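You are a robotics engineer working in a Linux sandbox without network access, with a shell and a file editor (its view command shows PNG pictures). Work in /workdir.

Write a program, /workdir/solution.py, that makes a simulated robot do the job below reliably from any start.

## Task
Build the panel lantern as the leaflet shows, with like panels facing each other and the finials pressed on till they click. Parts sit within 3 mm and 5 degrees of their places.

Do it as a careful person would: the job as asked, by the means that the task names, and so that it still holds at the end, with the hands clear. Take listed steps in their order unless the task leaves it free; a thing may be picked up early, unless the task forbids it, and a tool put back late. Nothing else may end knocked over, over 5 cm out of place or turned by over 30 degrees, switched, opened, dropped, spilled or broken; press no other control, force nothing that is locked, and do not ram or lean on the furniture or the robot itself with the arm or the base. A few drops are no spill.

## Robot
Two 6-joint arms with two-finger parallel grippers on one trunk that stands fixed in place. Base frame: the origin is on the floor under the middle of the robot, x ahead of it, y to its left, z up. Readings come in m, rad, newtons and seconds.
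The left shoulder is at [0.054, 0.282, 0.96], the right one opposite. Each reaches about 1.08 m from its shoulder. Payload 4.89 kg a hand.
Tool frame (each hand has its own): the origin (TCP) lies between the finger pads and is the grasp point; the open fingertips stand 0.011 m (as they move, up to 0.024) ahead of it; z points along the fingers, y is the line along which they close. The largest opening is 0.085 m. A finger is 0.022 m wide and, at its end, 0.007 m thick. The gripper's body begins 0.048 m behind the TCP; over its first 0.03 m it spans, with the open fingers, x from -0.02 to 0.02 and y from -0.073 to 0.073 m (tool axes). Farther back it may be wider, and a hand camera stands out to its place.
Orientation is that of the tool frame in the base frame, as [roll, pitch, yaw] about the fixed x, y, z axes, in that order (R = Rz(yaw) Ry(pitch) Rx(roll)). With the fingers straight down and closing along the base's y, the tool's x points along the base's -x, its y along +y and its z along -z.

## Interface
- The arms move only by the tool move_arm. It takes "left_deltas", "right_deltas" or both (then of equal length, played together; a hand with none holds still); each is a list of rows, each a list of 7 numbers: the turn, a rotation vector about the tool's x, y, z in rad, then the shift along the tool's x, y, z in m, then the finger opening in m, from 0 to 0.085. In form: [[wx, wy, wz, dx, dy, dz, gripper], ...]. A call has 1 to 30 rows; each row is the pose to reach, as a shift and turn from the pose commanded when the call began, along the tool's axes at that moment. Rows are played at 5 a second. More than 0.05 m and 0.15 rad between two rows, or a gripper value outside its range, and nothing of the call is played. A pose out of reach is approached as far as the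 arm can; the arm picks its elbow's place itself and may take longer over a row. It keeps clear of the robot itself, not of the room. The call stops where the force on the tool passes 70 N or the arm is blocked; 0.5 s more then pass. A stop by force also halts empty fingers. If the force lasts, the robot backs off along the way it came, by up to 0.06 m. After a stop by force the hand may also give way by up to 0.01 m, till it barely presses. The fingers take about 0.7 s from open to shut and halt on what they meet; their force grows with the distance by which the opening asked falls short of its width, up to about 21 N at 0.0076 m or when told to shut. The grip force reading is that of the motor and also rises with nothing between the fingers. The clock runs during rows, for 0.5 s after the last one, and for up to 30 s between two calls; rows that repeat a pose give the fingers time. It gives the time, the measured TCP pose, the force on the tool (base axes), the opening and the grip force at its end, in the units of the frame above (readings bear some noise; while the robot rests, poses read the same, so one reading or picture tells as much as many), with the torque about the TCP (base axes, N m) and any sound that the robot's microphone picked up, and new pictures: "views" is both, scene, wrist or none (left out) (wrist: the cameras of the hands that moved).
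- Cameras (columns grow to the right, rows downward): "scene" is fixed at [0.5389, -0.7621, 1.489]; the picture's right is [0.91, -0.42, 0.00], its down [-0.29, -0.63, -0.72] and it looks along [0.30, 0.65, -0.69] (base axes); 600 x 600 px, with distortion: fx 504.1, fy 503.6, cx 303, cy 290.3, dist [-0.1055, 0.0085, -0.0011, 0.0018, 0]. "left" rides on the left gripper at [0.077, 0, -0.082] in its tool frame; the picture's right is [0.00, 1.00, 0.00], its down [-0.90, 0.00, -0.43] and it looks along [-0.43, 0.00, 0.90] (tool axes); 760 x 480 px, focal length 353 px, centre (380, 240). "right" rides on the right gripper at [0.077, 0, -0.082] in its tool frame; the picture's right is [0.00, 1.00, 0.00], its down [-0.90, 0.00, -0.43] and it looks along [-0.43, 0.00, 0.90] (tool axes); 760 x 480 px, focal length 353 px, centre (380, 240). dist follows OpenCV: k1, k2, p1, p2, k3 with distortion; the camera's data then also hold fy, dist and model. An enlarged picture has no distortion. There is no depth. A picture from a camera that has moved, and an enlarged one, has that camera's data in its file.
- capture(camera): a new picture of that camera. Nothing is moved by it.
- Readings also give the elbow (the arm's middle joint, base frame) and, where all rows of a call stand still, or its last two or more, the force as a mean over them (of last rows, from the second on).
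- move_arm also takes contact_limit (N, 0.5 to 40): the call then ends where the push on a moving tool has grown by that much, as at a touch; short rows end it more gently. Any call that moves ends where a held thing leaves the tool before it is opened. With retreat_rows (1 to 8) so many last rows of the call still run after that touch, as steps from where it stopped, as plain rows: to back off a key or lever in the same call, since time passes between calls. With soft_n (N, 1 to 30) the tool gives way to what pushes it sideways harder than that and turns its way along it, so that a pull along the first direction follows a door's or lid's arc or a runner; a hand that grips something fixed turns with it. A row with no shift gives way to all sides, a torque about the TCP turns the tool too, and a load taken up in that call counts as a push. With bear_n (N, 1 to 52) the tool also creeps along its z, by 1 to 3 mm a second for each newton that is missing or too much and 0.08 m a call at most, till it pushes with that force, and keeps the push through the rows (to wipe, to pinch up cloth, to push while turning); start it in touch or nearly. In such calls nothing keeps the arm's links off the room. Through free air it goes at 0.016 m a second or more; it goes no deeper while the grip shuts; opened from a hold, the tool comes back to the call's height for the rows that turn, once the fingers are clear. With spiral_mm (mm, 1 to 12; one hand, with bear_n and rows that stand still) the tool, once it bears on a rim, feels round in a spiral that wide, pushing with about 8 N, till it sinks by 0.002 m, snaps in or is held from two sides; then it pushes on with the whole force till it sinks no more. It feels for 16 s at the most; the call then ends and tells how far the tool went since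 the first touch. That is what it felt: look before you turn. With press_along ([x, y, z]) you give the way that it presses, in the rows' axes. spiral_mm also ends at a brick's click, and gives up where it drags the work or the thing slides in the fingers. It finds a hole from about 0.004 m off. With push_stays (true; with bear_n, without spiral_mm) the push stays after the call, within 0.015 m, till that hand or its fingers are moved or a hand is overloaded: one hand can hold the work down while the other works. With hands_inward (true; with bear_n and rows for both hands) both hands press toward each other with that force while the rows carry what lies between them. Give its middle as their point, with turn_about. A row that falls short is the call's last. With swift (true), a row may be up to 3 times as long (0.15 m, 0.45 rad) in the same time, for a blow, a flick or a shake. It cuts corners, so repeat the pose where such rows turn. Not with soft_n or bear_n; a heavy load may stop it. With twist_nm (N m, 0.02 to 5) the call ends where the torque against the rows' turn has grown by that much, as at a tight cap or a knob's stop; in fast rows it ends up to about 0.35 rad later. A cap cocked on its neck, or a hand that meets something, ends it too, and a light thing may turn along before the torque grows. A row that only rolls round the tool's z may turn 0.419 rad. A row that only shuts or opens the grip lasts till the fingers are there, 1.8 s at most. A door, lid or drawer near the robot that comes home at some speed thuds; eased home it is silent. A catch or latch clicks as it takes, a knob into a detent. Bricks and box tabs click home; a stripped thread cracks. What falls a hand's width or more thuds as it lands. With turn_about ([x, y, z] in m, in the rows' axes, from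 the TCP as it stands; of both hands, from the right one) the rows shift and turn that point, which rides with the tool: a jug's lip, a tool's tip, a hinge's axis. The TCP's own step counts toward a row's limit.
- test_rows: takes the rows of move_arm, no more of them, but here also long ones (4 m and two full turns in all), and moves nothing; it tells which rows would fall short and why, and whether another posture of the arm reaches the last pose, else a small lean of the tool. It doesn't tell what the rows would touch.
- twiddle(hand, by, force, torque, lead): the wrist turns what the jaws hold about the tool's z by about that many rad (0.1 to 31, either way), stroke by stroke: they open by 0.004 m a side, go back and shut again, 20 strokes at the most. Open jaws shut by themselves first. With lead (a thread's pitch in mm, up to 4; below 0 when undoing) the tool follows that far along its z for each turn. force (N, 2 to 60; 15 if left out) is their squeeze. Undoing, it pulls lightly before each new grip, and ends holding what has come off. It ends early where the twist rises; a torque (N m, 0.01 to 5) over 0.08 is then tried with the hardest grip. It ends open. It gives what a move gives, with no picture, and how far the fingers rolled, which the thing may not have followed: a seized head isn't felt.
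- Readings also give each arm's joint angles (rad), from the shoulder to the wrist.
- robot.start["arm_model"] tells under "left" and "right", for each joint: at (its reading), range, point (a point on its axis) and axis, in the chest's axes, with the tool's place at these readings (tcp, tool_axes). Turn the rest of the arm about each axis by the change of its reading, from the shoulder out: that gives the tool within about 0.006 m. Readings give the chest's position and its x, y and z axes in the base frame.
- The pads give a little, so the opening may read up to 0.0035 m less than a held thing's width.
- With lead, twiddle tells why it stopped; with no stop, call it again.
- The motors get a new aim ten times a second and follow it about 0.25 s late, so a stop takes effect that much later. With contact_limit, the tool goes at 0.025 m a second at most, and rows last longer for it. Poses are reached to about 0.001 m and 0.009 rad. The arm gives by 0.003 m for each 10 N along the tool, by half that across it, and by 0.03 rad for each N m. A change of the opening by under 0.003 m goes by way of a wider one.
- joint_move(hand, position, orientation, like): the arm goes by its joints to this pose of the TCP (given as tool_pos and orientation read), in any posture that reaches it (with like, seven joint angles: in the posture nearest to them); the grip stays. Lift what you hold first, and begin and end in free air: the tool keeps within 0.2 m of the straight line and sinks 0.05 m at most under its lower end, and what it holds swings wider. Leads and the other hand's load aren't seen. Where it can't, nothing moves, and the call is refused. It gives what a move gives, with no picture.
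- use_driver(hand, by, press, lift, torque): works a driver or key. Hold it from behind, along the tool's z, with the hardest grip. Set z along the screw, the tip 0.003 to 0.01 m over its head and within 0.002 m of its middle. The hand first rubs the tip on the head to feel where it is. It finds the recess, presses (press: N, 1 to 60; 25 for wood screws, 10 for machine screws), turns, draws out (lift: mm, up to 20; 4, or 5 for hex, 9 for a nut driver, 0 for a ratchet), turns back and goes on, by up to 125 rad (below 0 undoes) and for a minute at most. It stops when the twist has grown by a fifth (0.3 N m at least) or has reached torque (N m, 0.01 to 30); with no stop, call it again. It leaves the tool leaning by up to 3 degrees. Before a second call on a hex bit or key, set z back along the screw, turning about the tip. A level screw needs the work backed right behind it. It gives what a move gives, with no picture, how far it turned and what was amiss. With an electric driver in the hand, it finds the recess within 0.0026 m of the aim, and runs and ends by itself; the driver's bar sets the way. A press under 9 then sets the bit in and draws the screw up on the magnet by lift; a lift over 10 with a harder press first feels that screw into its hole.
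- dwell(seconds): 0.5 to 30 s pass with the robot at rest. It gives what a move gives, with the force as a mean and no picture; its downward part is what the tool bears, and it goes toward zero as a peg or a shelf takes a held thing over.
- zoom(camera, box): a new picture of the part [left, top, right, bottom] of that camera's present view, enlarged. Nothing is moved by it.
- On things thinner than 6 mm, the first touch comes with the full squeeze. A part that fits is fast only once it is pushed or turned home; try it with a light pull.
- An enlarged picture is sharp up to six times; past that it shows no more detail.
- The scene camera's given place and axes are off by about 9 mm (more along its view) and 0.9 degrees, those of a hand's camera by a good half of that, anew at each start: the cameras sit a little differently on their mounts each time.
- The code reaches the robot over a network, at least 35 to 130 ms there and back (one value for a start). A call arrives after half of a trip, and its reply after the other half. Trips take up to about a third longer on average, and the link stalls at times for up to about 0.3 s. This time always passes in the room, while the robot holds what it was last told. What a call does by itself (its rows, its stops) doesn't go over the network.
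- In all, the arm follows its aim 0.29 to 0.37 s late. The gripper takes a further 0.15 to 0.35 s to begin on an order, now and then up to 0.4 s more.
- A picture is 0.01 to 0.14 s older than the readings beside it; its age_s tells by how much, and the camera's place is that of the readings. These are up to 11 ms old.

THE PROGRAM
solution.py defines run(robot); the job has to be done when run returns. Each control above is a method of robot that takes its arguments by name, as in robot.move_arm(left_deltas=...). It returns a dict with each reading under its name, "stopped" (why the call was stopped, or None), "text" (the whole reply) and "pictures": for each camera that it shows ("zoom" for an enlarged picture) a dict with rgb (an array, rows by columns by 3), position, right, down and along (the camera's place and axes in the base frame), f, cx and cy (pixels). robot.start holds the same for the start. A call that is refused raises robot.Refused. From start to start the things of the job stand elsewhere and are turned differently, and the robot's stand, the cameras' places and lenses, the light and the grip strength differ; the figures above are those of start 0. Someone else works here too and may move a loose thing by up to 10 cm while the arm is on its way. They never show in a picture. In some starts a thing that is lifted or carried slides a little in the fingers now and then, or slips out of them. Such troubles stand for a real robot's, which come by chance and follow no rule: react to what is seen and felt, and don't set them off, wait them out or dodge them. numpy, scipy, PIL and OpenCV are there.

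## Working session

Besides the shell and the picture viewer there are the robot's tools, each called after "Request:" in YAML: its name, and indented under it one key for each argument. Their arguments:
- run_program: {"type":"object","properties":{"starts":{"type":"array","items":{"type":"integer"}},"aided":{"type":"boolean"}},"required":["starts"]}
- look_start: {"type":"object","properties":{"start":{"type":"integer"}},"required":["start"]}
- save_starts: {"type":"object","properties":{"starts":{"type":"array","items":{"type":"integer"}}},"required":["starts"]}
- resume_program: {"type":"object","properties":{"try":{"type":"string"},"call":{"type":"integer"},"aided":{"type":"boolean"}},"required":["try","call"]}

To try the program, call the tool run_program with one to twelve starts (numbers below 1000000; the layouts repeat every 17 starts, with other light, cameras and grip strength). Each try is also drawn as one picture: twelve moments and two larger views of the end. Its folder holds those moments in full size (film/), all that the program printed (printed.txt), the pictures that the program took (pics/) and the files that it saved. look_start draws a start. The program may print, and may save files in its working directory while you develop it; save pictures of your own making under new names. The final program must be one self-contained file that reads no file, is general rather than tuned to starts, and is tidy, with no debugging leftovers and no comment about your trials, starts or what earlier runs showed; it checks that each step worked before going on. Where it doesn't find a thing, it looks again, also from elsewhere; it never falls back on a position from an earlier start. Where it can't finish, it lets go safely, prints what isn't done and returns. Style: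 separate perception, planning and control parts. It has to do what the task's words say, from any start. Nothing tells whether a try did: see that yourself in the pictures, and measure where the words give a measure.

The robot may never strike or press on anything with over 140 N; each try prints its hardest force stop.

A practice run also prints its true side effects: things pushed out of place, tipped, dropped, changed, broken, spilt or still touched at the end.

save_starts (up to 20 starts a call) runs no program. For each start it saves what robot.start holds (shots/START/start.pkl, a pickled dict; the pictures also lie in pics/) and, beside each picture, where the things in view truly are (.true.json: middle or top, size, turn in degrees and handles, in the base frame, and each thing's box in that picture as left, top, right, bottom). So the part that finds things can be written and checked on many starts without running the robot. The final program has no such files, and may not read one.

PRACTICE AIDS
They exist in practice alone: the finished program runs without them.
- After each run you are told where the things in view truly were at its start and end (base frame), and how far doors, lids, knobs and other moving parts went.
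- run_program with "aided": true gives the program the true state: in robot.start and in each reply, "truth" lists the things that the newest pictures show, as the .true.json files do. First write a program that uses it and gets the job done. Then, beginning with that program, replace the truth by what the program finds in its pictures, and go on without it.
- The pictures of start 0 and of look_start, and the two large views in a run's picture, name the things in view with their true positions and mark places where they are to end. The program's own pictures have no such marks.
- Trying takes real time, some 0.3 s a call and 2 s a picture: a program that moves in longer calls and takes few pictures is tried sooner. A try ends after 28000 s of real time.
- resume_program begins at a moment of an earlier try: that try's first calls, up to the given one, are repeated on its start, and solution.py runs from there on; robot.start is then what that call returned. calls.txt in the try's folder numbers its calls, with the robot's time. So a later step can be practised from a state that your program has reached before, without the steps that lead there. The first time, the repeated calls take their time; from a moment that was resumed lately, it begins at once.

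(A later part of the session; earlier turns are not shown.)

```bash
cd /workdir/work; ls; wc -l src/*; cat build.py; cat src/a_geometry.py src/b_parts.py
```

```text
ba1.py
base.py
big.py
build.py
cal.pkl
col1.py
d102.png
d103.png
d104.png
d106.png
d108.png
d109.png
d110.png
d111.png
d112.png
d114.png
d117.png
d118.png
data.py
dev.py
e10.py
e11.py
e12.py
e13.py
e14.py
e15.py
e16.py
e17.py
e8.py
e9.py
ed.py
kin.py
layouts.py
lg.sh
m.png
m0.png
m1.png
m2.png
mont.py
o1.txt
o2.txt
p1.txt
p2.txt
reach1.py
rec.py
sol.py
src
src_019
src_021
src_v0
st.py
t_8.py
t_bias.py
t_bl.py
t_brown.py
t_brown2.py
t_cal.py
t_col.py
t_det.py
t_dim.py
t_dr.py
t_dr2.py
t_err.py
t_far.py
t_far2.py
t_far3.py
t_fin.py
t_gam.py
t_hunt.py
t_kf.py
t_kf2.py
t_l1.py
t_ov.py
t_plan.py
t_r0.py
t_rail.py
t_sl.py
t_sl2.py
t_slide.py
t_sp.py
t_sup.py
t_w.py
t_w2.py
t_w3.py
viz.py
x_rack.py
  157 src/a_geometry.py
  214 src/b_parts.py
  104 src/c1_robot.py
   47 src/c2_scene.py
  211 src/d1_views.py
  190 src/d2_survey.py
   62 src/d3_fallen.py
  262 src/e1_grasps.py
  126 src/e2_paths.py
  157 src/f1_arm.py
  173 src/f2_hands.py
  248 src/g_job.py
 1951 total
import glob,sys
src=''.join(open(f).read() for f in sorted(glob.glob('/workdir/work/src/[a-y]*.py'))).rstrip()+'\n'
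open('/workdir/work/sol.py','w').write(src)
if len(sys.argv)>1:
    for extra in sys.argv[2:]: src+='\n\n'+open(extra).read()
    open('/workdir/solution.py','w').write(src)
"""Builds the panel lantern: candle, chimney, posts, panels, crown, diffuser and finials.

The hand cameras are calibrated on the lantern's base and all parts are found by fitting their
edges to pictures. Each part is fetched with a planned grasp, measured in the hand just above its
place, felt into it with a light force and checked after the hand has let go.

Lengths are in metres, angles in degrees unless named otherwise, poses are 4 x 4 matrices.
"""
import contextlib
import itertools
import re
from dataclasses import dataclass, field, replace

import cv2
import numpy as np
from scipy import ndimage
from scipy.optimize import least_squares
from scipy.spatial.transform import Rotation

# ======================================================================================
# Geometry: poses and oriented boxes
# ======================================================================================

EX, EY, UP = np.eye(3)


def unit(v):
    return v / np.maximum(np.linalg.norm(v, axis=-1, keepdims=True), 1e-12)


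def frame(origin=(0, 0, 0), axes=np.eye(3)):
    pose = np.tile(np.eye(4), (*np.shape(axes)[:-2], 1, 1))
    pose[..., :3, :3], pose[..., :3, 3] = axes, origin
    return pose


def shift(x=0.0, y=0.0, z=0.0):
    return frame((x, y, z))


def turn(axis, degrees):
    return frame(axes=Rotation.from_rotvec(np.radians(degrees) * axis).as_matrix())


def apply(pose, points):
    return np.asarray(points) @ pose[:3, :3].T + pose[:3, 3]


def moved(poses, by):
    """The poses displaced by vectors given in the robot's base frame."""
    poses = np.array(poses)
    poses[..., :3, 3] += by
    return poses


def displacement(step):
    """The pose for a 6-vector of shift and rotation vector (rad)."""
    return frame(step[..., :3], Rotation.from_rotvec(step[..., 3:]).as_matrix())


def difference(a, b):
    """The 6-vector that leads from pose a to pose b, in a's axes."""
    step = np.linalg.solve(a, b)
    return np.concatenate([step[..., :3, 3], Rotation.from_matrix(step[..., :3, :3]).as_rotvec()], -1)


def between(a, b, step, turn_step=0.1):
    """Poses on the straight way from a (left out) to b, at most a step (m) and a turn step (rad) apart."""
    way = difference(a, b)
    count = int(max(np.linalg.norm(way[:3]) / step, np.linalg.norm(way[3:]) / turn_step) + 0.999) or 1
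    return list(a @ displacement(np.outer(np.arange(1, count + 1) / count, way)))


def angle_between(a, b):
    return np.degrees(np.arccos(np.clip(np.sum(unit(a) * unit(b), axis=-1), -1, 1)))


def ramp(value, low, high):
    return np.clip((value - low) / (high - low), 0, 1)


def box(centre, size, axes=np.eye(3)):
    """A set of one box. A box is five rows: its three axes, its centre and its half sizes."""
    return np.vstack([axes.T, centre, np.multiply(size, 0.5)])[None]


def block(xs, ys, zs):
    spans = np.array([xs, ys, zs], float)
    return box(spans.mean(1), np.ptp(spans, axis=1))


def drum(radius, low, high):
    """An octagonal prism about the z axis, as four boxes."""
    size = (2 * radius * np.cos(np.pi / 8), 2 * radius * np.sin(np.pi / 8), high - low)
    return join(*(box((0, 0, (low + high) / 2), size, turn(UP, 45 * k)[:3, :3]) for k in range(4)))


def beams(start, end, side, width, depth):
    """Boxes between pairs of points; `side` is the direction in which they are `width` wide."""
    along = unit(end - start)
    half = np.stack(np.broadcast_arrays(np.linalg.norm(end - start, axis=-1), width, depth), -1) / 2
    return np.stack(np.broadcast_arrays(along, side, np.cross(along, side), (start + end) / 2, half), -2)


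def join(*sets):
    return np.concatenate([np.zeros((0, 5, 3)), *sets])


def grown(boxes, margin):
    return boxes + np.array([0, 0, 0, 0, margin])[:, None]


def carried(boxes, poses):
    """The boxes as seen from outside the frames (one pose or a stack of them) that hold them."""
    out = np.broadcast_to(boxes, poses.shape[:-2] + boxes.shape).copy()
    out[..., :4, :] = boxes[:, :4] @ poses[..., None, :3, :3].swapaxes(-1, -2)
    out[..., 3, :] += poses[..., None, :3, 3]
    return out


def corners(boxes):
    signs = np.array(list(itertools.product((-1, 1), repeat=3)))
    return (boxes[:, None, 3] + (signs * boxes[:, None, 4]) @ boxes[:, :3]).reshape(-1, 3)


def clearance(moving, fixed, cap=0.03):
    """For each of a stack of box sets, a lower bound (up to cap) of its distance from the fixed boxes."""
    flat = moving.reshape(len(moving) * moving.shape[1], 5, 3)
    span, fixed_span = (np.einsum('ni,nij->nj', b[:, 4], abs(b[:, :3])) for b in (flat, fixed))
    near = np.ones((len(flat), len(fixed)), bool)
    for k in range(3):
        near &= abs(flat[:, None, 3, k] - fixed[:, 3, k]) < span[:, None, k] + fixed_span[:, k] + cap
    first, second = np.nonzero(near)
    result = np.full(len(moving), cap)
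    for at in range(0, len(first), 20000):
        a, b = flat[first[at:at + 20000]], fixed[second[at:at + 20000]]
        crossed = unit(np.cross(a[:, :3, None], b[:, None, :3]).reshape(-1, 9, 3) + 1e-7 * UP)
        axes = np.concatenate([a[:, :3], b[:, :3], crossed], 1)
        gap = abs(axes @ (a[:, 3] - b[:, 3])[..., None])
        for c in (a, b):
            gap -= abs(axes @ c[:, :3].swapaxes(1, 2)) @ c[:, 4, :, None]
        np.minimum.at(result, first[at:at + 20000] // moving.shape[1], gap.max(axis=(1, 2)))
    return result


def hidden(eye, points, boxes, short=0.0015):
    """Whether a box lies on the way from the eye to each point, which is left `short` out."""
    rays = points - eye
    length = np.linalg.norm(rays, axis=1)
    origin = np.einsum('nij,nj->ni', boxes[:, :3], eye - boxes[:, 3])[..., None]
    speed = boxes[:, :3] @ (rays / length[:, None]).T
    speed[abs(speed) < 1e-9] = 1e-9
    middle, half = -origin / speed, boxes[:, 4, :, None] / abs(speed)
    enter, leave = (middle - half).max(1), (middle + half).min(1)
    return ((enter > 0) & (enter + 0.0005 < leave) & (enter < length - short)).any(0)


# ======================================================================================
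# The kit: shapes of the parts and the plan of the board
# ======================================================================================

PLAIN, PALE, BROWN, DARK, WHITE, GOLD, BLUE, RED = range(8)  # materials; a plain edge may have any colour


class Shape:
    """A part's solid (boxes) and its edges. Its frame is in the middle of its underside, z up."""

    def __init__(self, name, hue, symmetry, spacing=0.003):
        self.name, self.hue, self.spacing = name, hue, spacing
        self.turns = np.array([turn(UP, 360 * k / symmetry) for k in range(symmetry)])
        self.boxes = join()
        self.creases = np.zeros((0, 14))  # point, tangent, two face normals, sharp, hue
        self.flanks = np.zeros((0, 5))  # radius, height, radial and axial normal, hue

    @property
    def height(self):
        return corners(self.boxes)[:, 2].max()

    def reversible(self):
        """Declares the part to be the same upside down."""
        self.turns = np.concatenate([self.turns, self.turns @ shift(z=self.height) @ turn(EX, 180)])
        return self

    def solid(self, *boxes):
        self.boxes = join(self.boxes, *boxes)
        return self

    def edge(self, points, tangents, normals_a, normals_b, hue, sharp=True):
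        columns = np.broadcast_arrays(points, tangents, normals_a, normals_b)
        self.creases = np.vstack([self.creases, np.hstack([*columns, np.tile([sharp, hue], (len(points), 1))])])
        return self

    def line(self, a, b, normal_a, normal_b, hue=PLAIN, spacing=None):
        a, b = np.array(a), np.array(b)
        count = max(2, round(np.linalg.norm(b - a) / (spacing or self.spacing)))
        return self.edge(a + np.outer((np.arange(count) + 0.75) / (count + 0.5), b - a), unit(b - a),
                         normal_a, normal_b, hue)

    def rim(self, half, height, facing, hue=PLAIN, centre=(0, 0), hole=False, spacing=None):
        """The four edges of a level rectangle whose face looks up (facing 1) or down (-1)."""
        middle, half = np.array([*centre, height]), np.r_[half * np.ones(2), 0]
        for out, along in ((EX, EY), (-EX, EY), (EY, EX), (-EY, EX)):
            self.line(middle + (out - along) * half, middle + (out + along) * half, facing * UP,
                      -out if hole else out, hue, spacing)
        return self

    def slab(self, half, low, high, hue=PLAIN, underside=True):
        hx, hy = half * np.ones(2)
        self.solid(block((-hx, hx), (-hy, hy), (low, high))).rim(half, high, 1, hue)
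        if underside:
            self.rim(half, low, -1, hue)
        for sx, sy in itertools.product((-1, 1), repeat=2):
            if high - low > 0.008:
                self.line((sx * hx, sy * hy, low), (sx * hx, sy * hy, high), sx * EX, sy * EY, hue)
        return self

    def circle(self, radius, height, below, above, hue, sharp=True, centre=(0, 0)):
        """A round edge between two faces, whose normals are given as (radial, axial)."""
        angles = np.linspace(0, 2 * np.pi, max(12, round(2 * np.pi * radius / min(self.spacing, 0.004))), False)
        out = np.c_[np.cos(angles), np.sin(angles), 0 * angles]
        return self.edge(radius * out + [*centre, height], np.cross(UP, out), below[0] * out + below[1] * UP,
                         above[0] * out + above[1] * UP, hue, sharp)

    def lathe(self, profile, hue):
        """A turned surface from (radius, height) points that run upward."""
        profile = np.array(profile)
        steps = np.diff(profile, axis=0)
        normals = unit(steps[:, ::-1] * [1, -1])
        for start, step, normal in zip(profile, steps, normals):
            count = max(1, round(np.linalg.norm(step) / self.spacing))
            if abs(normal[0]) > 0.2:
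                points = start + np.outer((np.arange(count) + 0.5) / count, step)
                self.flanks = np.vstack([self.flanks, np.c_[points, np.tile([*normal, hue], (count, 1))]])
        for (radius, height), below, above in zip(profile[1:], normals, normals[1:]):
            self.circle(radius, height, below, above, hue, sharp=below @ above < 0.5)
        return self

    def outline(self, eye):
        """The edge points that face the eye, each with the normal of its plane of sight (outward at
        the silhouette), its hue and whether it is on the silhouette."""
        points, tangents, a, b = (self.creases[:, k:k + 3] for k in (0, 3, 6, 9))
        sight = unit(eye - points)
        shows_a, shows_b = np.sum(a * sight, 1) > 0, np.sum(b * sight, 1) > 0
        outer = shows_a != shows_b
        normals = np.cross(tangents, sight)
        keep = (outer | (shows_a & (self.creases[:, 12] > 0))) & (np.linalg.norm(normals, axis=1) > 0.2)
        normals = unit(normals) * np.sign(np.sum(normals * (a + b), 1) + 1e-12)[:, None]
        found = [np.c_[points, normals, self.creases[:, 13], outer][keep]]
        radius, height, radial, axial, hue = self.flanks.T
        cosine = (radial * radius - axial * (eye[2] - height)) / (radial * np.hypot(*eye[:2]) + 1e-9)
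        for side in (-1, 1):
            angle = np.arctan2(eye[1], eye[0]) + side * np.arccos(np.clip(cosine, -1, 1))
            c, s = np.cos(angle), np.sin(angle)
            found.append(np.c_[radius * c, radius * s, height, radial * c, radial * s, axial, hue,
                               np.ones_like(c)][abs(cosine) < 0.9])
        found = np.vstack(found)
        return found[:, :3], found[:, 3:6], found[:, 6].astype(int), found[:, 7] > 0


PITCH = 0.058  # from the lantern's axis to the posts, in x and in y
QUADRANTS = ((1, -1), (1, 1), (-1, -1), (-1, 1))
TENON, SHOULDER, POST_HEIGHT = 0.020, 0.140, 0.162  # heights on a post
PANEL_WIDTH, PANEL_HEIGHT, PANEL_THICKNESS = 0.105, 0.119, 0.0024
RING_HEIGHT, CROWN_HEIGHT, PLUG_HEIGHT, SLOT_DEPTH = 0.008, 0.010, 0.008, 0.022


def base_shape():
    """The base has its frame on its top face."""
    shape = Shape('base', DARK, 4, 0.006).rim(0.075, 0, 1)
    shape.solid(block((-0.075, 0.075), (-0.075, 0.075), (-0.026, 0)), drum(0.0225, 0, RING_HEIGHT))
    for quadrant in QUADRANTS:
        shape.rim(0.0066, 0, 1, centre=np.multiply(quadrant, PITCH), hole=True, spacing=0.003)
    return shape


def crown_shape():
    shape = Shape('crown', DARK, 4, 0.006).rim(0.075, CROWN_HEIGHT, 1).rim(0.075, 0, -1)
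    shape.rim(0.0422, CROWN_HEIGHT, 1, hole=True)
    for quarter, quadrant in zip(shape.turns, QUADRANTS):
        shape.solid(carried(block((-0.075, 0.075), (0.042, 0.075), (0, CROWN_HEIGHT)), quarter))
        shape.circle(0.005, CROWN_HEIGHT, (-1, 0), (0, 1), PLAIN, centre=np.multiply(quadrant, PITCH))
    return shape


def post_shape():
    shape = Shape('post', BROWN, 4, 0.005).slab(0.006, 0, TENON).slab(0.009, TENON, SHOULDER)
    for quarter, side in itertools.product(shape.turns, (-1, 1)):
        ends = apply(quarter, [(0.009, side * 0.0018, TENON), (0.009, side * 0.0018, SHOULDER)])
        shape.line(*ends, quarter[:3, 0], quarter[:3, 0], spacing=0.008)
    shape.spacing = 0.002
    shape.lathe([(0.004, SHOULDER), (0.004, 0.158), (0.00275, POST_HEIGHT), (0, POST_HEIGHT)], PLAIN)
    return shape.solid(drum(0.004, SHOULDER, POST_HEIGHT))


def panel_shape(name, hue):
    half = np.array([PANEL_WIDTH, PANEL_THICKNESS]) / 2
    return Shape(name, hue, 2, 0.005).slab(half, 0, PANEL_HEIGHT, hue).reversible()


def slot_shape():
    """The pair of strips between which a panel stands in the rack."""
    shape = Shape('slot', BROWN, 2, 0.004)
    for middle in (-0.0057, 0.0057):
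        shape.solid(box((0, middle, SLOT_DEPTH / 2), (0.09, 0.0074, SLOT_DEPTH)))
        shape.rim((0.045, 0.0037), SLOT_DEPTH, 1, centre=(0, middle))
    return shape


def candle_shape():
    """The candle's side takes the colour of what it stands on, so only its top counts as white."""
    shape = Shape('candle', WHITE, 24).lathe([(0, 0), (0.019, 0), (0.019, 0.0216)], PLAIN)
    shape.circle(0.019, 0.0216, (1, 0), (0, 1), WHITE)
    shape.spacing = 0.002
    shape.lathe([(0.003, 0.0245), (0.0049, 0.0294), (0.0008, 0.0425)], GOLD)
    return shape.solid(drum(0.019, 0, 0.0216), box((0, 0, 0.0323), (0.005, 0.005, 0.0214)))


def chimney_shape():
    shape = Shape('chimney', WHITE, 24, 0.004).lathe([(0, 0), (0.0254, 0), (0.0254, 0.0748), (0, 0.0748)], WHITE)
    shape.circle(0.023, 0.0748, (-1, 0), (0, 1), PLAIN).circle(0.023, 0, (0, -1), (-1, 0), PLAIN)
    return shape.solid(drum(0.0254, 0, 0.0748)).reversible()


def diffuser_shape():
    shape = Shape('diffuser', WHITE, 4, 0.004).slab(0.046, PLUG_HEIGHT, 0.0097, WHITE)
    shape.spacing = 0.002
    shape.lathe([(0.006, 0.016), (0.0089, 0.016), (0.0089, 0.027), (0, 0.027)], GOLD)
    return shape.solid(block((-0.041, 0.041), (-0.041, 0.041), (0, PLUG_HEIGHT)), drum(0.0089, 0.016, 0.027))


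def finial_shape():
    profile = [(0, 0), (0.01, 0), (0.01, 0.0167), (0.0062, 0.0224), (0.0025, 0.0248), (0, 0.0248)]
    shape = Shape('finial', GOLD, 24, 0.002).lathe(profile, GOLD)
    return shape.solid(drum(0.01, 0, 0.018), box((0, 0, 0.0214), (0.005, 0.005, 0.0068)))


def leaflet_shape():
    """The leaflet leans back from its lower edge, whose middle is its origin."""
    slope = turn(EY, 36)
    shape = Shape('leaflet', WHITE, 1, 0.008)
    face, top = -slope[:3, 0], 0.3 * slope[:3, 2]
    shape.line(-0.21 * EY, 0.21 * EY, face, -unit(face + slope[:3, 2]), WHITE)
    for side in (-EY, EY):
        shape.line(0.21 * side, 0.21 * side + top, face, unit(0.1 * side - face), WHITE)
    return shape.solid(carried(block((0, 0.004), (-0.21, 0.21), (0, 0.33)), slope),
                       block((0.06, 0.2), (-0.21, 0.21), (0, 0.08)))


BASE, CROWN, POST, SLOT, LEAFLET = base_shape(), crown_shape(), post_shape(), slot_shape(), leaflet_shape()
CANDLE, CHIMNEY, DIFFUSER, FINIAL = candle_shape(), chimney_shape(), diffuser_shape(), finial_shape()
BLUE_PANEL, RED_PANEL = panel_shape('blue panel', BLUE), panel_shape('red panel', RED)

# The board, in a frame on the middle of the base's top face.
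TABLE_LEVEL, BOARD_LEVEL = -0.038, -0.026
TABLE_X, TABLE_Y = (-0.26, 0.28), (-0.62, 0.58)
BOARD_X, BOARD_Y = (-0.195, 0.095), (-0.41, 0.41)
RACK_X = [-0.1495 + 0.065 * k for k in range(4)]
CROWN_REST = shift(-0.005, -0.2, -0.014)
POST_RESTS = [shift(x, 0.3, -0.024) for x in RACK_X]
PANEL_RESTS = [shift(x, 0.19, BOARD_LEVEL) @ turn(UP, 90) for x in RACK_X]
ROOM = join(  # the table, the board, and what may stand beyond the table's ends
    block((-1, 1), (-1.5, 1.5), (-0.2, TABLE_LEVEL)), block(BOARD_X, BOARD_Y, (TABLE_LEVEL, BOARD_LEVEL)),
    block((-1.2, 1), (0.75, 1.5), (-0.2, 1.2)), block((-1.2, 1), (-1.5, -0.78), (-0.2, 1.2)))
HOLDERS = join(
    block((-0.085, 0.085), (-0.02, 0.02), (BOARD_LEVEL, -0.016)),
    block((-0.02, 0.02), (-0.085, 0.085), (BOARD_LEVEL, -0.016)),
    block((-0.17, 0.066), (0.284, 0.316), (BOARD_LEVEL, -0.004)),
    *(block((-0.09, 0.08), (y - 0.005, y + 0.005), (BOARD_LEVEL, -0.012)) for y in (-0.236, -0.164)),
    *(box((-0.1505, y, -0.022), (0.006, 0.006, 0.008)) for y in (-0.28, -0.22, -0.16, -0.1)))
```

```bash
cd /workdir/work; cat src/c1_robot.py src/c2_scene.py src/d1_views.py
```

```text
# ======================================================================================
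# The robot's build: kinematics and bulk of an arm (the right one mirrors the left one)
# ======================================================================================

SIDES = {'left': 1, 'right': -1}
SHOULDER_POINT = np.array([0.06, 0.42, 0.96])
UPPER_ARM, FOREARM, WRIST_OFFSET, WRIST_LINK, HAND_LENGTH = 0.425, 0.392, 0.134, 0.1, 0.242
JOINT_LOW = np.array([-2.9, -1.6, -0.1, -1.08, 0.2, -2.9])
JOINT_HIGH = np.array([2.9, 1.9, 2.6, 4.7, 2.9, 2.9])
WIDE_OPEN, FINGER_WIDTH = 0.085, 0.022
SLIDE = 0.018  # room that is left under a load, which may slide down in the fingers
FINGERS_DOWN = frame(axes=np.diag([-1.0, 1.0, -1.0]))
CAMERA_MOUNT = frame((0.077, 0, -0.082), np.array([[0, 1, 0], [-0.9025, 0, -0.4307], [-0.4307, 0, 0.9025]]).T)


def arm_plane(heading):
    out = np.stack([np.cos(heading), np.sin(heading), 0 * heading], -1)
    return out, np.cross(UP, out)


def joints_for(side, poses):
    """Joint angles (rad) for tool poses, and the length of reach left over (below 0: out of reach)."""
    mirror = np.array([1, SIDES[side], 1])
    x, z, tcp = (poses[..., :3, k] * mirror for k in (0, 2, 3))
    wrist = tcp - HAND_LENGTH * z - SHOULDER_POINT
    distance = np.maximum(np.hypot(wrist[..., 0], wrist[..., 1]), WRIST_OFFSET)
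    heading = np.arctan2(wrist[..., 1], wrist[..., 0]) + np.arcsin(WRIST_OFFSET / distance)
    out, across = arm_plane(heading)
    link = unit(np.cross(z, across))
    joint = wrist - WRIST_LINK * link
    ahead, height = np.sum(joint * out, -1), joint[..., 2]
    stretch = np.hypot(ahead, height)
    elbow = np.arccos(np.clip((stretch ** 2 - UPPER_ARM ** 2 - FOREARM ** 2) / (2 * UPPER_ARM * FOREARM), -1, 1))
    lift = np.arctan2(ahead, height) - np.arctan2(FOREARM * np.sin(elbow), UPPER_ARM + FOREARM * np.cos(elbow))
    joints = np.stack([-heading, lift, elbow, lift + elbow - np.arctan2(-link[..., 2], np.sum(link * out, -1)),
                       np.arccos(np.clip(-np.sum(z * across, -1), -1, 1)),
                       np.arctan2(np.sum(np.cross(link, x) * z, -1), -np.sum(link * x, -1))], -1)
    within = np.minimum(joints - JOINT_LOW, JOINT_HIGH - joints).min(-1)
    return joints, np.minimum(UPPER_ARM + FOREARM - stretch, 0.3 * within)


def posture(side, joints):
    """The tool poses for a stack of joint angles, and boxes round the links of the arm."""
    q = joints.T[..., None]
    mirror = np.array([1, SIDES[side], 1])
    out, across = arm_plane(-joints[:, 0])
    elbow = SHOULDER_POINT + UPPER_ARM * (np.sin(q[1]) * out + np.cos(q[1]) * UP)
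    joint = elbow + FOREARM * (np.sin(q[1] + q[2]) * out + np.cos(q[1] + q[2]) * UP)
    link = np.cos(q[1] + q[2] - q[3]) * out - np.sin(q[1] + q[2] - q[3]) * UP
    bend = joint - WRIST_OFFSET * across
    wrist = bend + WRIST_LINK * link
    z = -across * np.cos(q[4]) - np.cross(link, across) * np.sin(q[4])
    x = np.cross(z, link) * np.sin(q[5]) - link * np.cos(q[5])
    poses = np.tile(np.eye(4), (len(joints), 1, 1))
    poses[:, :3] = np.stack([x * mirror, np.cross(z * mirror, x * mirror), z * mirror,
                             (wrist + HAND_LENGTH * z) * mirror], -1)
    inward = WRIST_OFFSET * across
    links = np.stack([beams(SHOULDER_POINT - inward, elbow - inward, across, 0.13, 0.13),
                      beams(elbow + 0.055 * across, elbow - inward - 0.07 * across, link, 0.14, 0.14),
                      beams(elbow, joint, across, 0.1, 0.1),
                      beams(joint + 0.06 * across, bend, link, 0.085, 0.085),
                      beams(bend - 0.06 * link, wrist, across, 0.08, 0.08),
                      beams(wrist - 0.06 * z, wrist + 0.07 * z, link, 0.08, 0.08)], 1)
    links[:, :, :4] *= mirror
    return poses, links


def fingertips(opening):
    """How far the fingertips stand ahead of the tool's origin."""
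    return 0.024 - 0.013 * (opening / WIDE_OPEN) ** 2


def finger_boxes(opening):
    """The outer halves of the fingers, in the tool's frame."""
    tip, face, across = fingertips(opening), opening / 2, (-FINGER_WIDTH / 2, FINGER_WIDTH / 2)
    return join(*(block(across, (s * face, s * (face + thickness)), (tip - back, tip - front))
                  for s in (-1, 1) for thickness, front, back in ((0.007, 0, 0.037), (0.013, 0.007, 0.045))))


def hand_boxes(opening):
    """The rest of the gripper, and its camera."""
    tip, face = fingertips(opening), opening / 2
    boxes = [drum(0.039, -0.18, -0.085), block((-0.02, 0.02), (-0.04, 0.04), (-0.09, -0.051)),
             block((0.068, 0.102), (-0.02, 0.02), (-0.112, -0.078)),
             block((0.03, 0.08), (-0.01, 0.01), (-0.118, -0.094)),
             block((-0.058, -0.03), (-0.02, 0.02), (-0.118, -0.08))]
    for s in (-1, 1):
        root, knuckle = np.array([0, s * (face + 0.012), tip - 0.042]), np.array([0, s * (0.056 + 0.2 * face), -0.068])
        boxes += [beams(root, knuckle, EX, 0.028, 0.02)[None],
                  beams(root, np.array([0, s * 0.014, -0.07]), EX, 0.038, 0.012)[None],
                  block((-0.014, 0.014), (s * 0.03, knuckle[1] + s * 0.008), (-0.09, -0.06))]
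    return join(*boxes)


def whole_hand(opening):
    return join(hand_boxes(opening), finger_boxes(opening))


def arm_boxes(side, poses, hand, load=join()):
    """The arm's bulk at a stack of tool poses; the boxes of hand and load are in the tool's frame."""
    return np.concatenate([posture(side, joints_for(side, poses)[0])[1], carried(join(hand, load), poses),
                           carried(load, moved(poses, -SLIDE * UP))], 1)


# ======================================================================================
# The scene: what is known to stand where
# ======================================================================================

@dataclass(eq=False)
class Part:
    shape: Shape
    pose: np.ndarray

    @property
    def boxes(self):
        return carried(self.shape.boxes, self.pose)

    @property
    def middle(self):
        return apply(self.pose, UP * self.shape.height / 2)

    @property
    def points(self):
        """The corners of a box round the part, and its middle."""
        own = corners(self.shape.boxes)
        return np.vstack([apply(self.pose, corners(block(*zip(own.min(0), own.max(0))))), self.middle])


class Scene:
    def __init__(self, site):
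        self.site = site
        self.base = Part(BASE, site)
        self.parts = [self.base]
        self.built = {}  # (shape, number of its place) -> part
        self.unexplored = join()  # space to keep out of while it is not known what is in it

    def loose(self, shape):
        return [part for part in self.parts if part.shape is shape and part not in self.built.values()]

    def things(self, *without):
        return join(carried(HOLDERS, self.site), *(part.boxes for part in self.parts if part not in without))

    def obstacles(self, *without):
        return join(carried(ROOM, self.site), self.unexplored, self.things(*without))

    def floor(self, x, y):
        """The points on the board or the table at these places of the board's plan."""
        on_board = (x > BOARD_X[0]) & (x < BOARD_X[1]) & (abs(y) < BOARD_Y[1])
        return apply(self.site, np.stack([x, y, np.where(on_board, BOARD_LEVEL, TABLE_LEVEL)], -1))


# ======================================================================================
# Perception: pictures, and fitting a shape's edges to them
# ======================================================================================

TABLE_COLOUR, BOARD_COLOUR = np.array([165.0, 103.0, 88.0]), np.array([204.0, 200.0, 159.0])
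GAMMA = 2.2
SLACK = 0.0004  # by which views of one edge may disagree


class Camera:
    """What is learnt about a hand's camera: its colour balance, the error of its mount, and the
    offset that takes its arm's readings into the frame that both arms share."""

    def __init__(self):
        self.gain, self.error, self.offset = np.ones(3), np.eye(4), np.eye(4)

    def balance(self, rgb):
        """Scales the colours so that the red table top, and then the pale board, look as they are."""
        pixels = rgb[::3, ::3].reshape(-1, 3).astype(float)
        table = (pixels[:, 0] > 1.25 * pixels[:, 1:].max(1)) & (pixels[:, 0] > 0.4 * np.median(pixels))
        if table.sum() > 300:
            self.gain = TABLE_COLOUR / np.median(pixels[table], axis=0)
        greener, bluer, bright = tints(pixels * self.gain)
        board = (abs(greener) < 0.12) & (abs(bluer + 0.23) < 0.11) & (bright > 150)
        if board.sum() > 300:
            self.gain = BOARD_COLOUR / np.median(pixels[board], axis=0)


class View:
    """A picture, with the boxes of the robot that may have been in front of things."""

    def __init__(self, picture, camera, robot_boxes):
        self.rgb, self.camera, self.robot_boxes = np.ascontiguousarray(picture['rgb'], np.uint8), camera, robot_boxes
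        axes = np.column_stack([picture[name] for name in ('right', 'down', 'along')])
        self.given_pose = frame(picture['position'], Rotation.from_matrix(axes).as_matrix())
        self.focal, self.centre = picture['f'], np.array([picture['cx'], picture['cy']]) - 0.5

    @property
    def pose(self):
        return self.camera.offset @ self.given_pose @ self.camera.error

    @property
    def eye(self):
        return self.pose[:3, 3]

    def project(self, points, border=2):
        """Pixels, depths and whether the points are in the picture."""
        local = apply(np.linalg.inv(self.pose), points)
        pixels = self.centre + self.focal * local[..., :2] / np.maximum(local[..., 2:], 1e-3)
        inside = ((pixels > border) & (pixels < np.array(self.rgb.shape[1::-1]) - 1 - border)).all(-1)
        return pixels, local[..., 2], inside & (local[..., 2] > 0.02)

    def light(self, pixels):
        """Balanced linear light at a 2-d array of pixels. Blurred edges keep their place in it."""
        table = (np.arange(256)[:, None, None] * self.camera.gain) ** GAMMA
        return cv2.remap(cv2.LUT(self.rgb, table.astype(np.float32)), pixels.astype(np.float32), None,
                         cv2.INTER_LINEAR, borderMode=cv2.BORDER_REPLICATE)

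    def colours(self, pixels):
        return self.light(pixels) ** (1 / GAMMA)

    def covered(self, boxes):
        """A map of the pixels that may show the robot or one of the boxes."""
        mask = np.zeros(self.rgb.shape[:2], np.uint8)
        ends = corners(join(boxes, self.robot_boxes)).reshape(-1, 8, 1, 3)
        ahead = self.project(ends)[1][..., None] - 0.01
        cuts = np.clip(ahead / (ahead - ahead.swapaxes(1, 2) + 1e-12), 0, 1)
        outlines, depths, _ = self.project((ends + cuts * (ends.swapaxes(1, 2) - ends)).reshape(-1, 64, 3))
        for outline, in_front in zip(outlines, depths > 0.009):
            if in_front.any():
                cv2.fillConvexPoly(mask, cv2.convexHull(outline[in_front].astype(np.int32)), 1)
        return cv2.dilate(mask, np.ones((5, 5)))

    def uncovered(self, points, boxes):
        """The points' pixels, and whether these are in the picture and show none of the boxes."""
        pixels, _, inside = self.project(points)
        mask = cv2.remap(self.covered(boxes), pixels.astype(np.float32), None, cv2.INTER_NEAREST)
        return pixels, inside & (mask == 0)


def tints(colours):
    """Log ratios of green to red and of blue to green, and the brightness."""
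    red, green, blue = np.moveaxis(colours + 4, -1, 0)
    return np.log(green / red), np.log(blue / green), colours.max(-1)


def likeness(colours, hue):
    """How well colours match the material, from 0 to 1."""
    greener, bluer, bright = tints(colours)
    if hue == WHITE:
        return ramp(bluer, -0.19, -0.11) * ramp(abs(greener - 0.04), 0.2, 0.12) * ramp(bright, 60, 100)
    if hue == GOLD:
        return ramp(bluer, -0.5, -0.8) * ramp(greener, -0.55, -0.4)
    if hue == BLUE:
        return ramp(greener, 0.2, 0.5)
    if hue == RED:
        return ramp(greener, -0.3, -0.6) * ramp(bluer, 0.05, 0.25)
    if hue == BROWN:
        return ramp(greener, -0.1, -0.17) * ramp(greener - bluer, 0.05, 0.13) * ramp(bluer, -0.85, -0.7)
    if hue == DARK:
        return ramp(greener, -0.1, -0.17) * ramp(abs(greener - bluer + 0.02), 0.17, 0.09) * ramp(bluer, -0.12, -0.18)
    return ramp(abs(greener + 0.03), 0.16, 0.09) * ramp(abs(bluer + 0.28), 0.18, 0.11)


@dataclass
class Trace:
    """Edge points of a shape in pictures, each with the picture's edges across it."""
    slopes: np.ndarray  # pixels across the edge for each unit of the six pose parameters
    offsets: np.ndarray  # where the picture's edges lie, in pixels
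    strengths: np.ndarray  # how well each of them suits, from 0 to 1
    blur: np.ndarray  # pixels within which a well fitted edge lies
    outer: np.ndarray

    def support(self, steps, widths):
        """The support of each edge point by each of its picture edges, after steps of the pose."""
        miss = (steps @ self.slopes.T)[..., None] - self.offsets
        return self.strengths * np.exp(-0.5 * (miss / widths[:, None]) ** 2)


def trace(shape, pose, view, obstacles, pivot, sigma, share, peaks=6):
    """Looks across the shape's visible edges, as far as this share of the pose's uncertainty asks for."""
    points, normals, hues, outer = shape.outline(apply(np.linalg.inv(pose), view.eye))
    points, normals = apply(pose, points), normals @ pose[:3, :3].T
    pixels, depths, inside = view.project(points, 4)
    blockers = join(obstacles, view.robot_boxes, carried(shape.boxes, pose))
    seen = np.flatnonzero(inside)
    seen = seen[~hidden(view.eye, points[seen], blockers)]
    if len(seen) < 5:
        return None
    points, normals, hues, outer, pixels, depths = (a[seen] for a in (points, normals, hues, outer, pixels, depths))
    flat = normals @ view.pose[:3, :2]
    across, scale = unit(flat), view.focal / depths
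    rate = normals * (scale / np.linalg.norm(flat, axis=1))[:, None]
    slopes = np.c_[rate @ pivot[:3, :3], np.cross(points - pivot[:3, 3], rate) @ pivot[:3, :3]] * sigma

    reach = 3 * share * np.linalg.norm(slopes, axis=1) + 3
    half = int(min(reach.max(), 90)) + 4
    scan = np.arange(-half, half + 1)
    line = pixels[:, None] + scan[:, None] * across[:, None]
    along = (across[:, ::-1] * [1, -1] * np.clip(0.0004 * scale, 0.5, 1.5)[:, None])[:, None]
    light = view.light(np.vstack([line + k * along for k in range(-2, 3)])).reshape(5, *line.shape[:2], 3).mean(0)
    colours = light ** (1 / GAMMA)
    gradient = np.linalg.norm(ndimage.gaussian_filter1d(light, 0.9, axis=1, order=1), axis=2)
    before, here, after = gradient[:, 3:-5], gradient[:, 4:-4], gradient[:, 5:-3]
    offsets = scan[4:-4] + 0.5 * (after - before) / np.maximum(2 * here - before - after, 1e-9)
    contrast = here / (GAMMA * (colours[:, 4:-4].mean(2) + 20) ** GAMMA)
    strengths = ramp(contrast, 0.008, 0.03) * (0.3 + 0.7 * contrast / (contrast + 0.05))
    strengths *= (here > before) & (here >= after) & (abs(scan[4:-4]) < reach[:, None])
    for hue in set(hues) - {PLAIN}:
        match = likeness(colours, hue)
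        inner, beyond = np.maximum(match[:, :-8], match[:, 2:-6]), np.minimum(match[:, 8:], match[:, 6:-2])
        suits = np.where(outer[:, None], (0.2 + 0.8 * inner) * (1 - 0.6 * beyond), 0.15 + 0.35 * inner)
        strengths *= np.where(hues[:, None] == hue, suits, 1)
    best = np.argsort(-strengths, axis=1)[:, :peaks]
    return Trace(slopes, np.clip(np.take_along_axis(offsets, best, 1), -half, half),
                 np.take_along_axis(strengths, best, 1), np.hypot(0.6, SLACK * scale), outer)


def align(edges, so_far, share, rng):
    """The step of the pose, in units of its uncertainty, that lays the edges best on the pictures."""
    spread = share * np.linalg.norm(edges.slopes, axis=1)
    steps = np.zeros((1, 6))
    if np.median(spread / edges.blur) > 1:
        trials = np.vstack([steps, share * rng.normal(size=(2500, 6)) * rng.uniform(0.5, 1.5, (2500, 1))])
        some = rng.permutation(len(spread))[:250]
        grid = np.linspace(-4, 4, 81) * spread[some, None]
        miss = (grid[..., None] - edges.offsets[some, None]) / np.hypot(0.3 * spread, edges.blur)[some, None, None]
        table = (edges.strengths[some, None] * np.exp(-0.5 * miss ** 2)).max(2)
        cells = np.clip(np.rint(trials @ edges.slopes[some].T * (10 / (spread[some] + 1e-9)) + 40), 0, 80)
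        votes = table[np.arange(len(some)), cells.astype(int)].mean(1) - 0.004 * np.sum((trials + so_far) ** 2, 1)
        steps = np.vstack([steps, trials[np.argsort(-votes)[:15]]])
    for narrowing in (0.3, 0.3, 0.22, 0.16, 0.11, 0.08, 0.05, 0.03, 0, 0):
        widths = np.hypot(narrowing * spread, edges.blur)
        weights = edges.support(steps, widths)
        weights = weights / (weights.sum(2, keepdims=True) + 0.2) / (4 * widths[:, None] ** 2)
        information = (edges.slopes.T * weights.sum(2)[:, None]) @ edges.slopes
        pull = (weights * edges.offsets).sum(2) @ edges.slopes - so_far
        steps = np.linalg.solve(information + np.eye(6), pull[..., None])[..., 0]
    votes = edges.support(steps, 1.3 * edges.blur).max(2).mean(1) - 0.004 * np.sum((steps + so_far) ** 2, 1)
    return steps[np.argmax(votes)], information[np.argmax(votes)]


@dataclass
class Fit:
    pose: np.ndarray
    score: float = 0.0  # share of the silhouette that the pictures bear out
    count: int = 0  # edge points in view
    information: np.ndarray = field(default_factory=lambda: np.zeros((6, 6)))  # in the pivot's axes


def fit(shape, guess, views, obstacles, metres, degrees, pivot=None):
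    """Fits a shape to the views. The guess is uncertain by so many metres along, and degrees about,
    the axes of the pivot (the guess itself unless given)."""
    pivot = guess if pivot is None else pivot
    sigma = np.r_[np.multiply(metres, np.ones(3)), np.radians(degrees) * np.ones(3)]
    rng = np.random.default_rng(0)
    pose, so_far = guess, np.zeros(6)
    for share in (1, 0.3, 0.05):
        traces = (trace(shape, pose, view, obstacles, pivot, sigma, share) for view in views)
        traces = [vars(each).values() for each in traces if each]
        if not traces:
            return Fit(guess)
        edges = Trace(*map(np.concatenate, zip(*traces)))
        step, information = align(edges, so_far, share, rng)
        pose = pivot @ displacement(step * sigma) @ np.linalg.solve(pivot, pose)
        pivot, so_far = moved(pivot, pivot[:3, :3] @ (step * sigma)[:3]), so_far + step
    support = edges.support(step, 1.6 * edges.blur).max(1)
    score = np.average(support, weights=np.where(edges.outer, 1, 0.2))
    return Fit(pose, score, len(support), information / np.outer(sigma, sigma))
```

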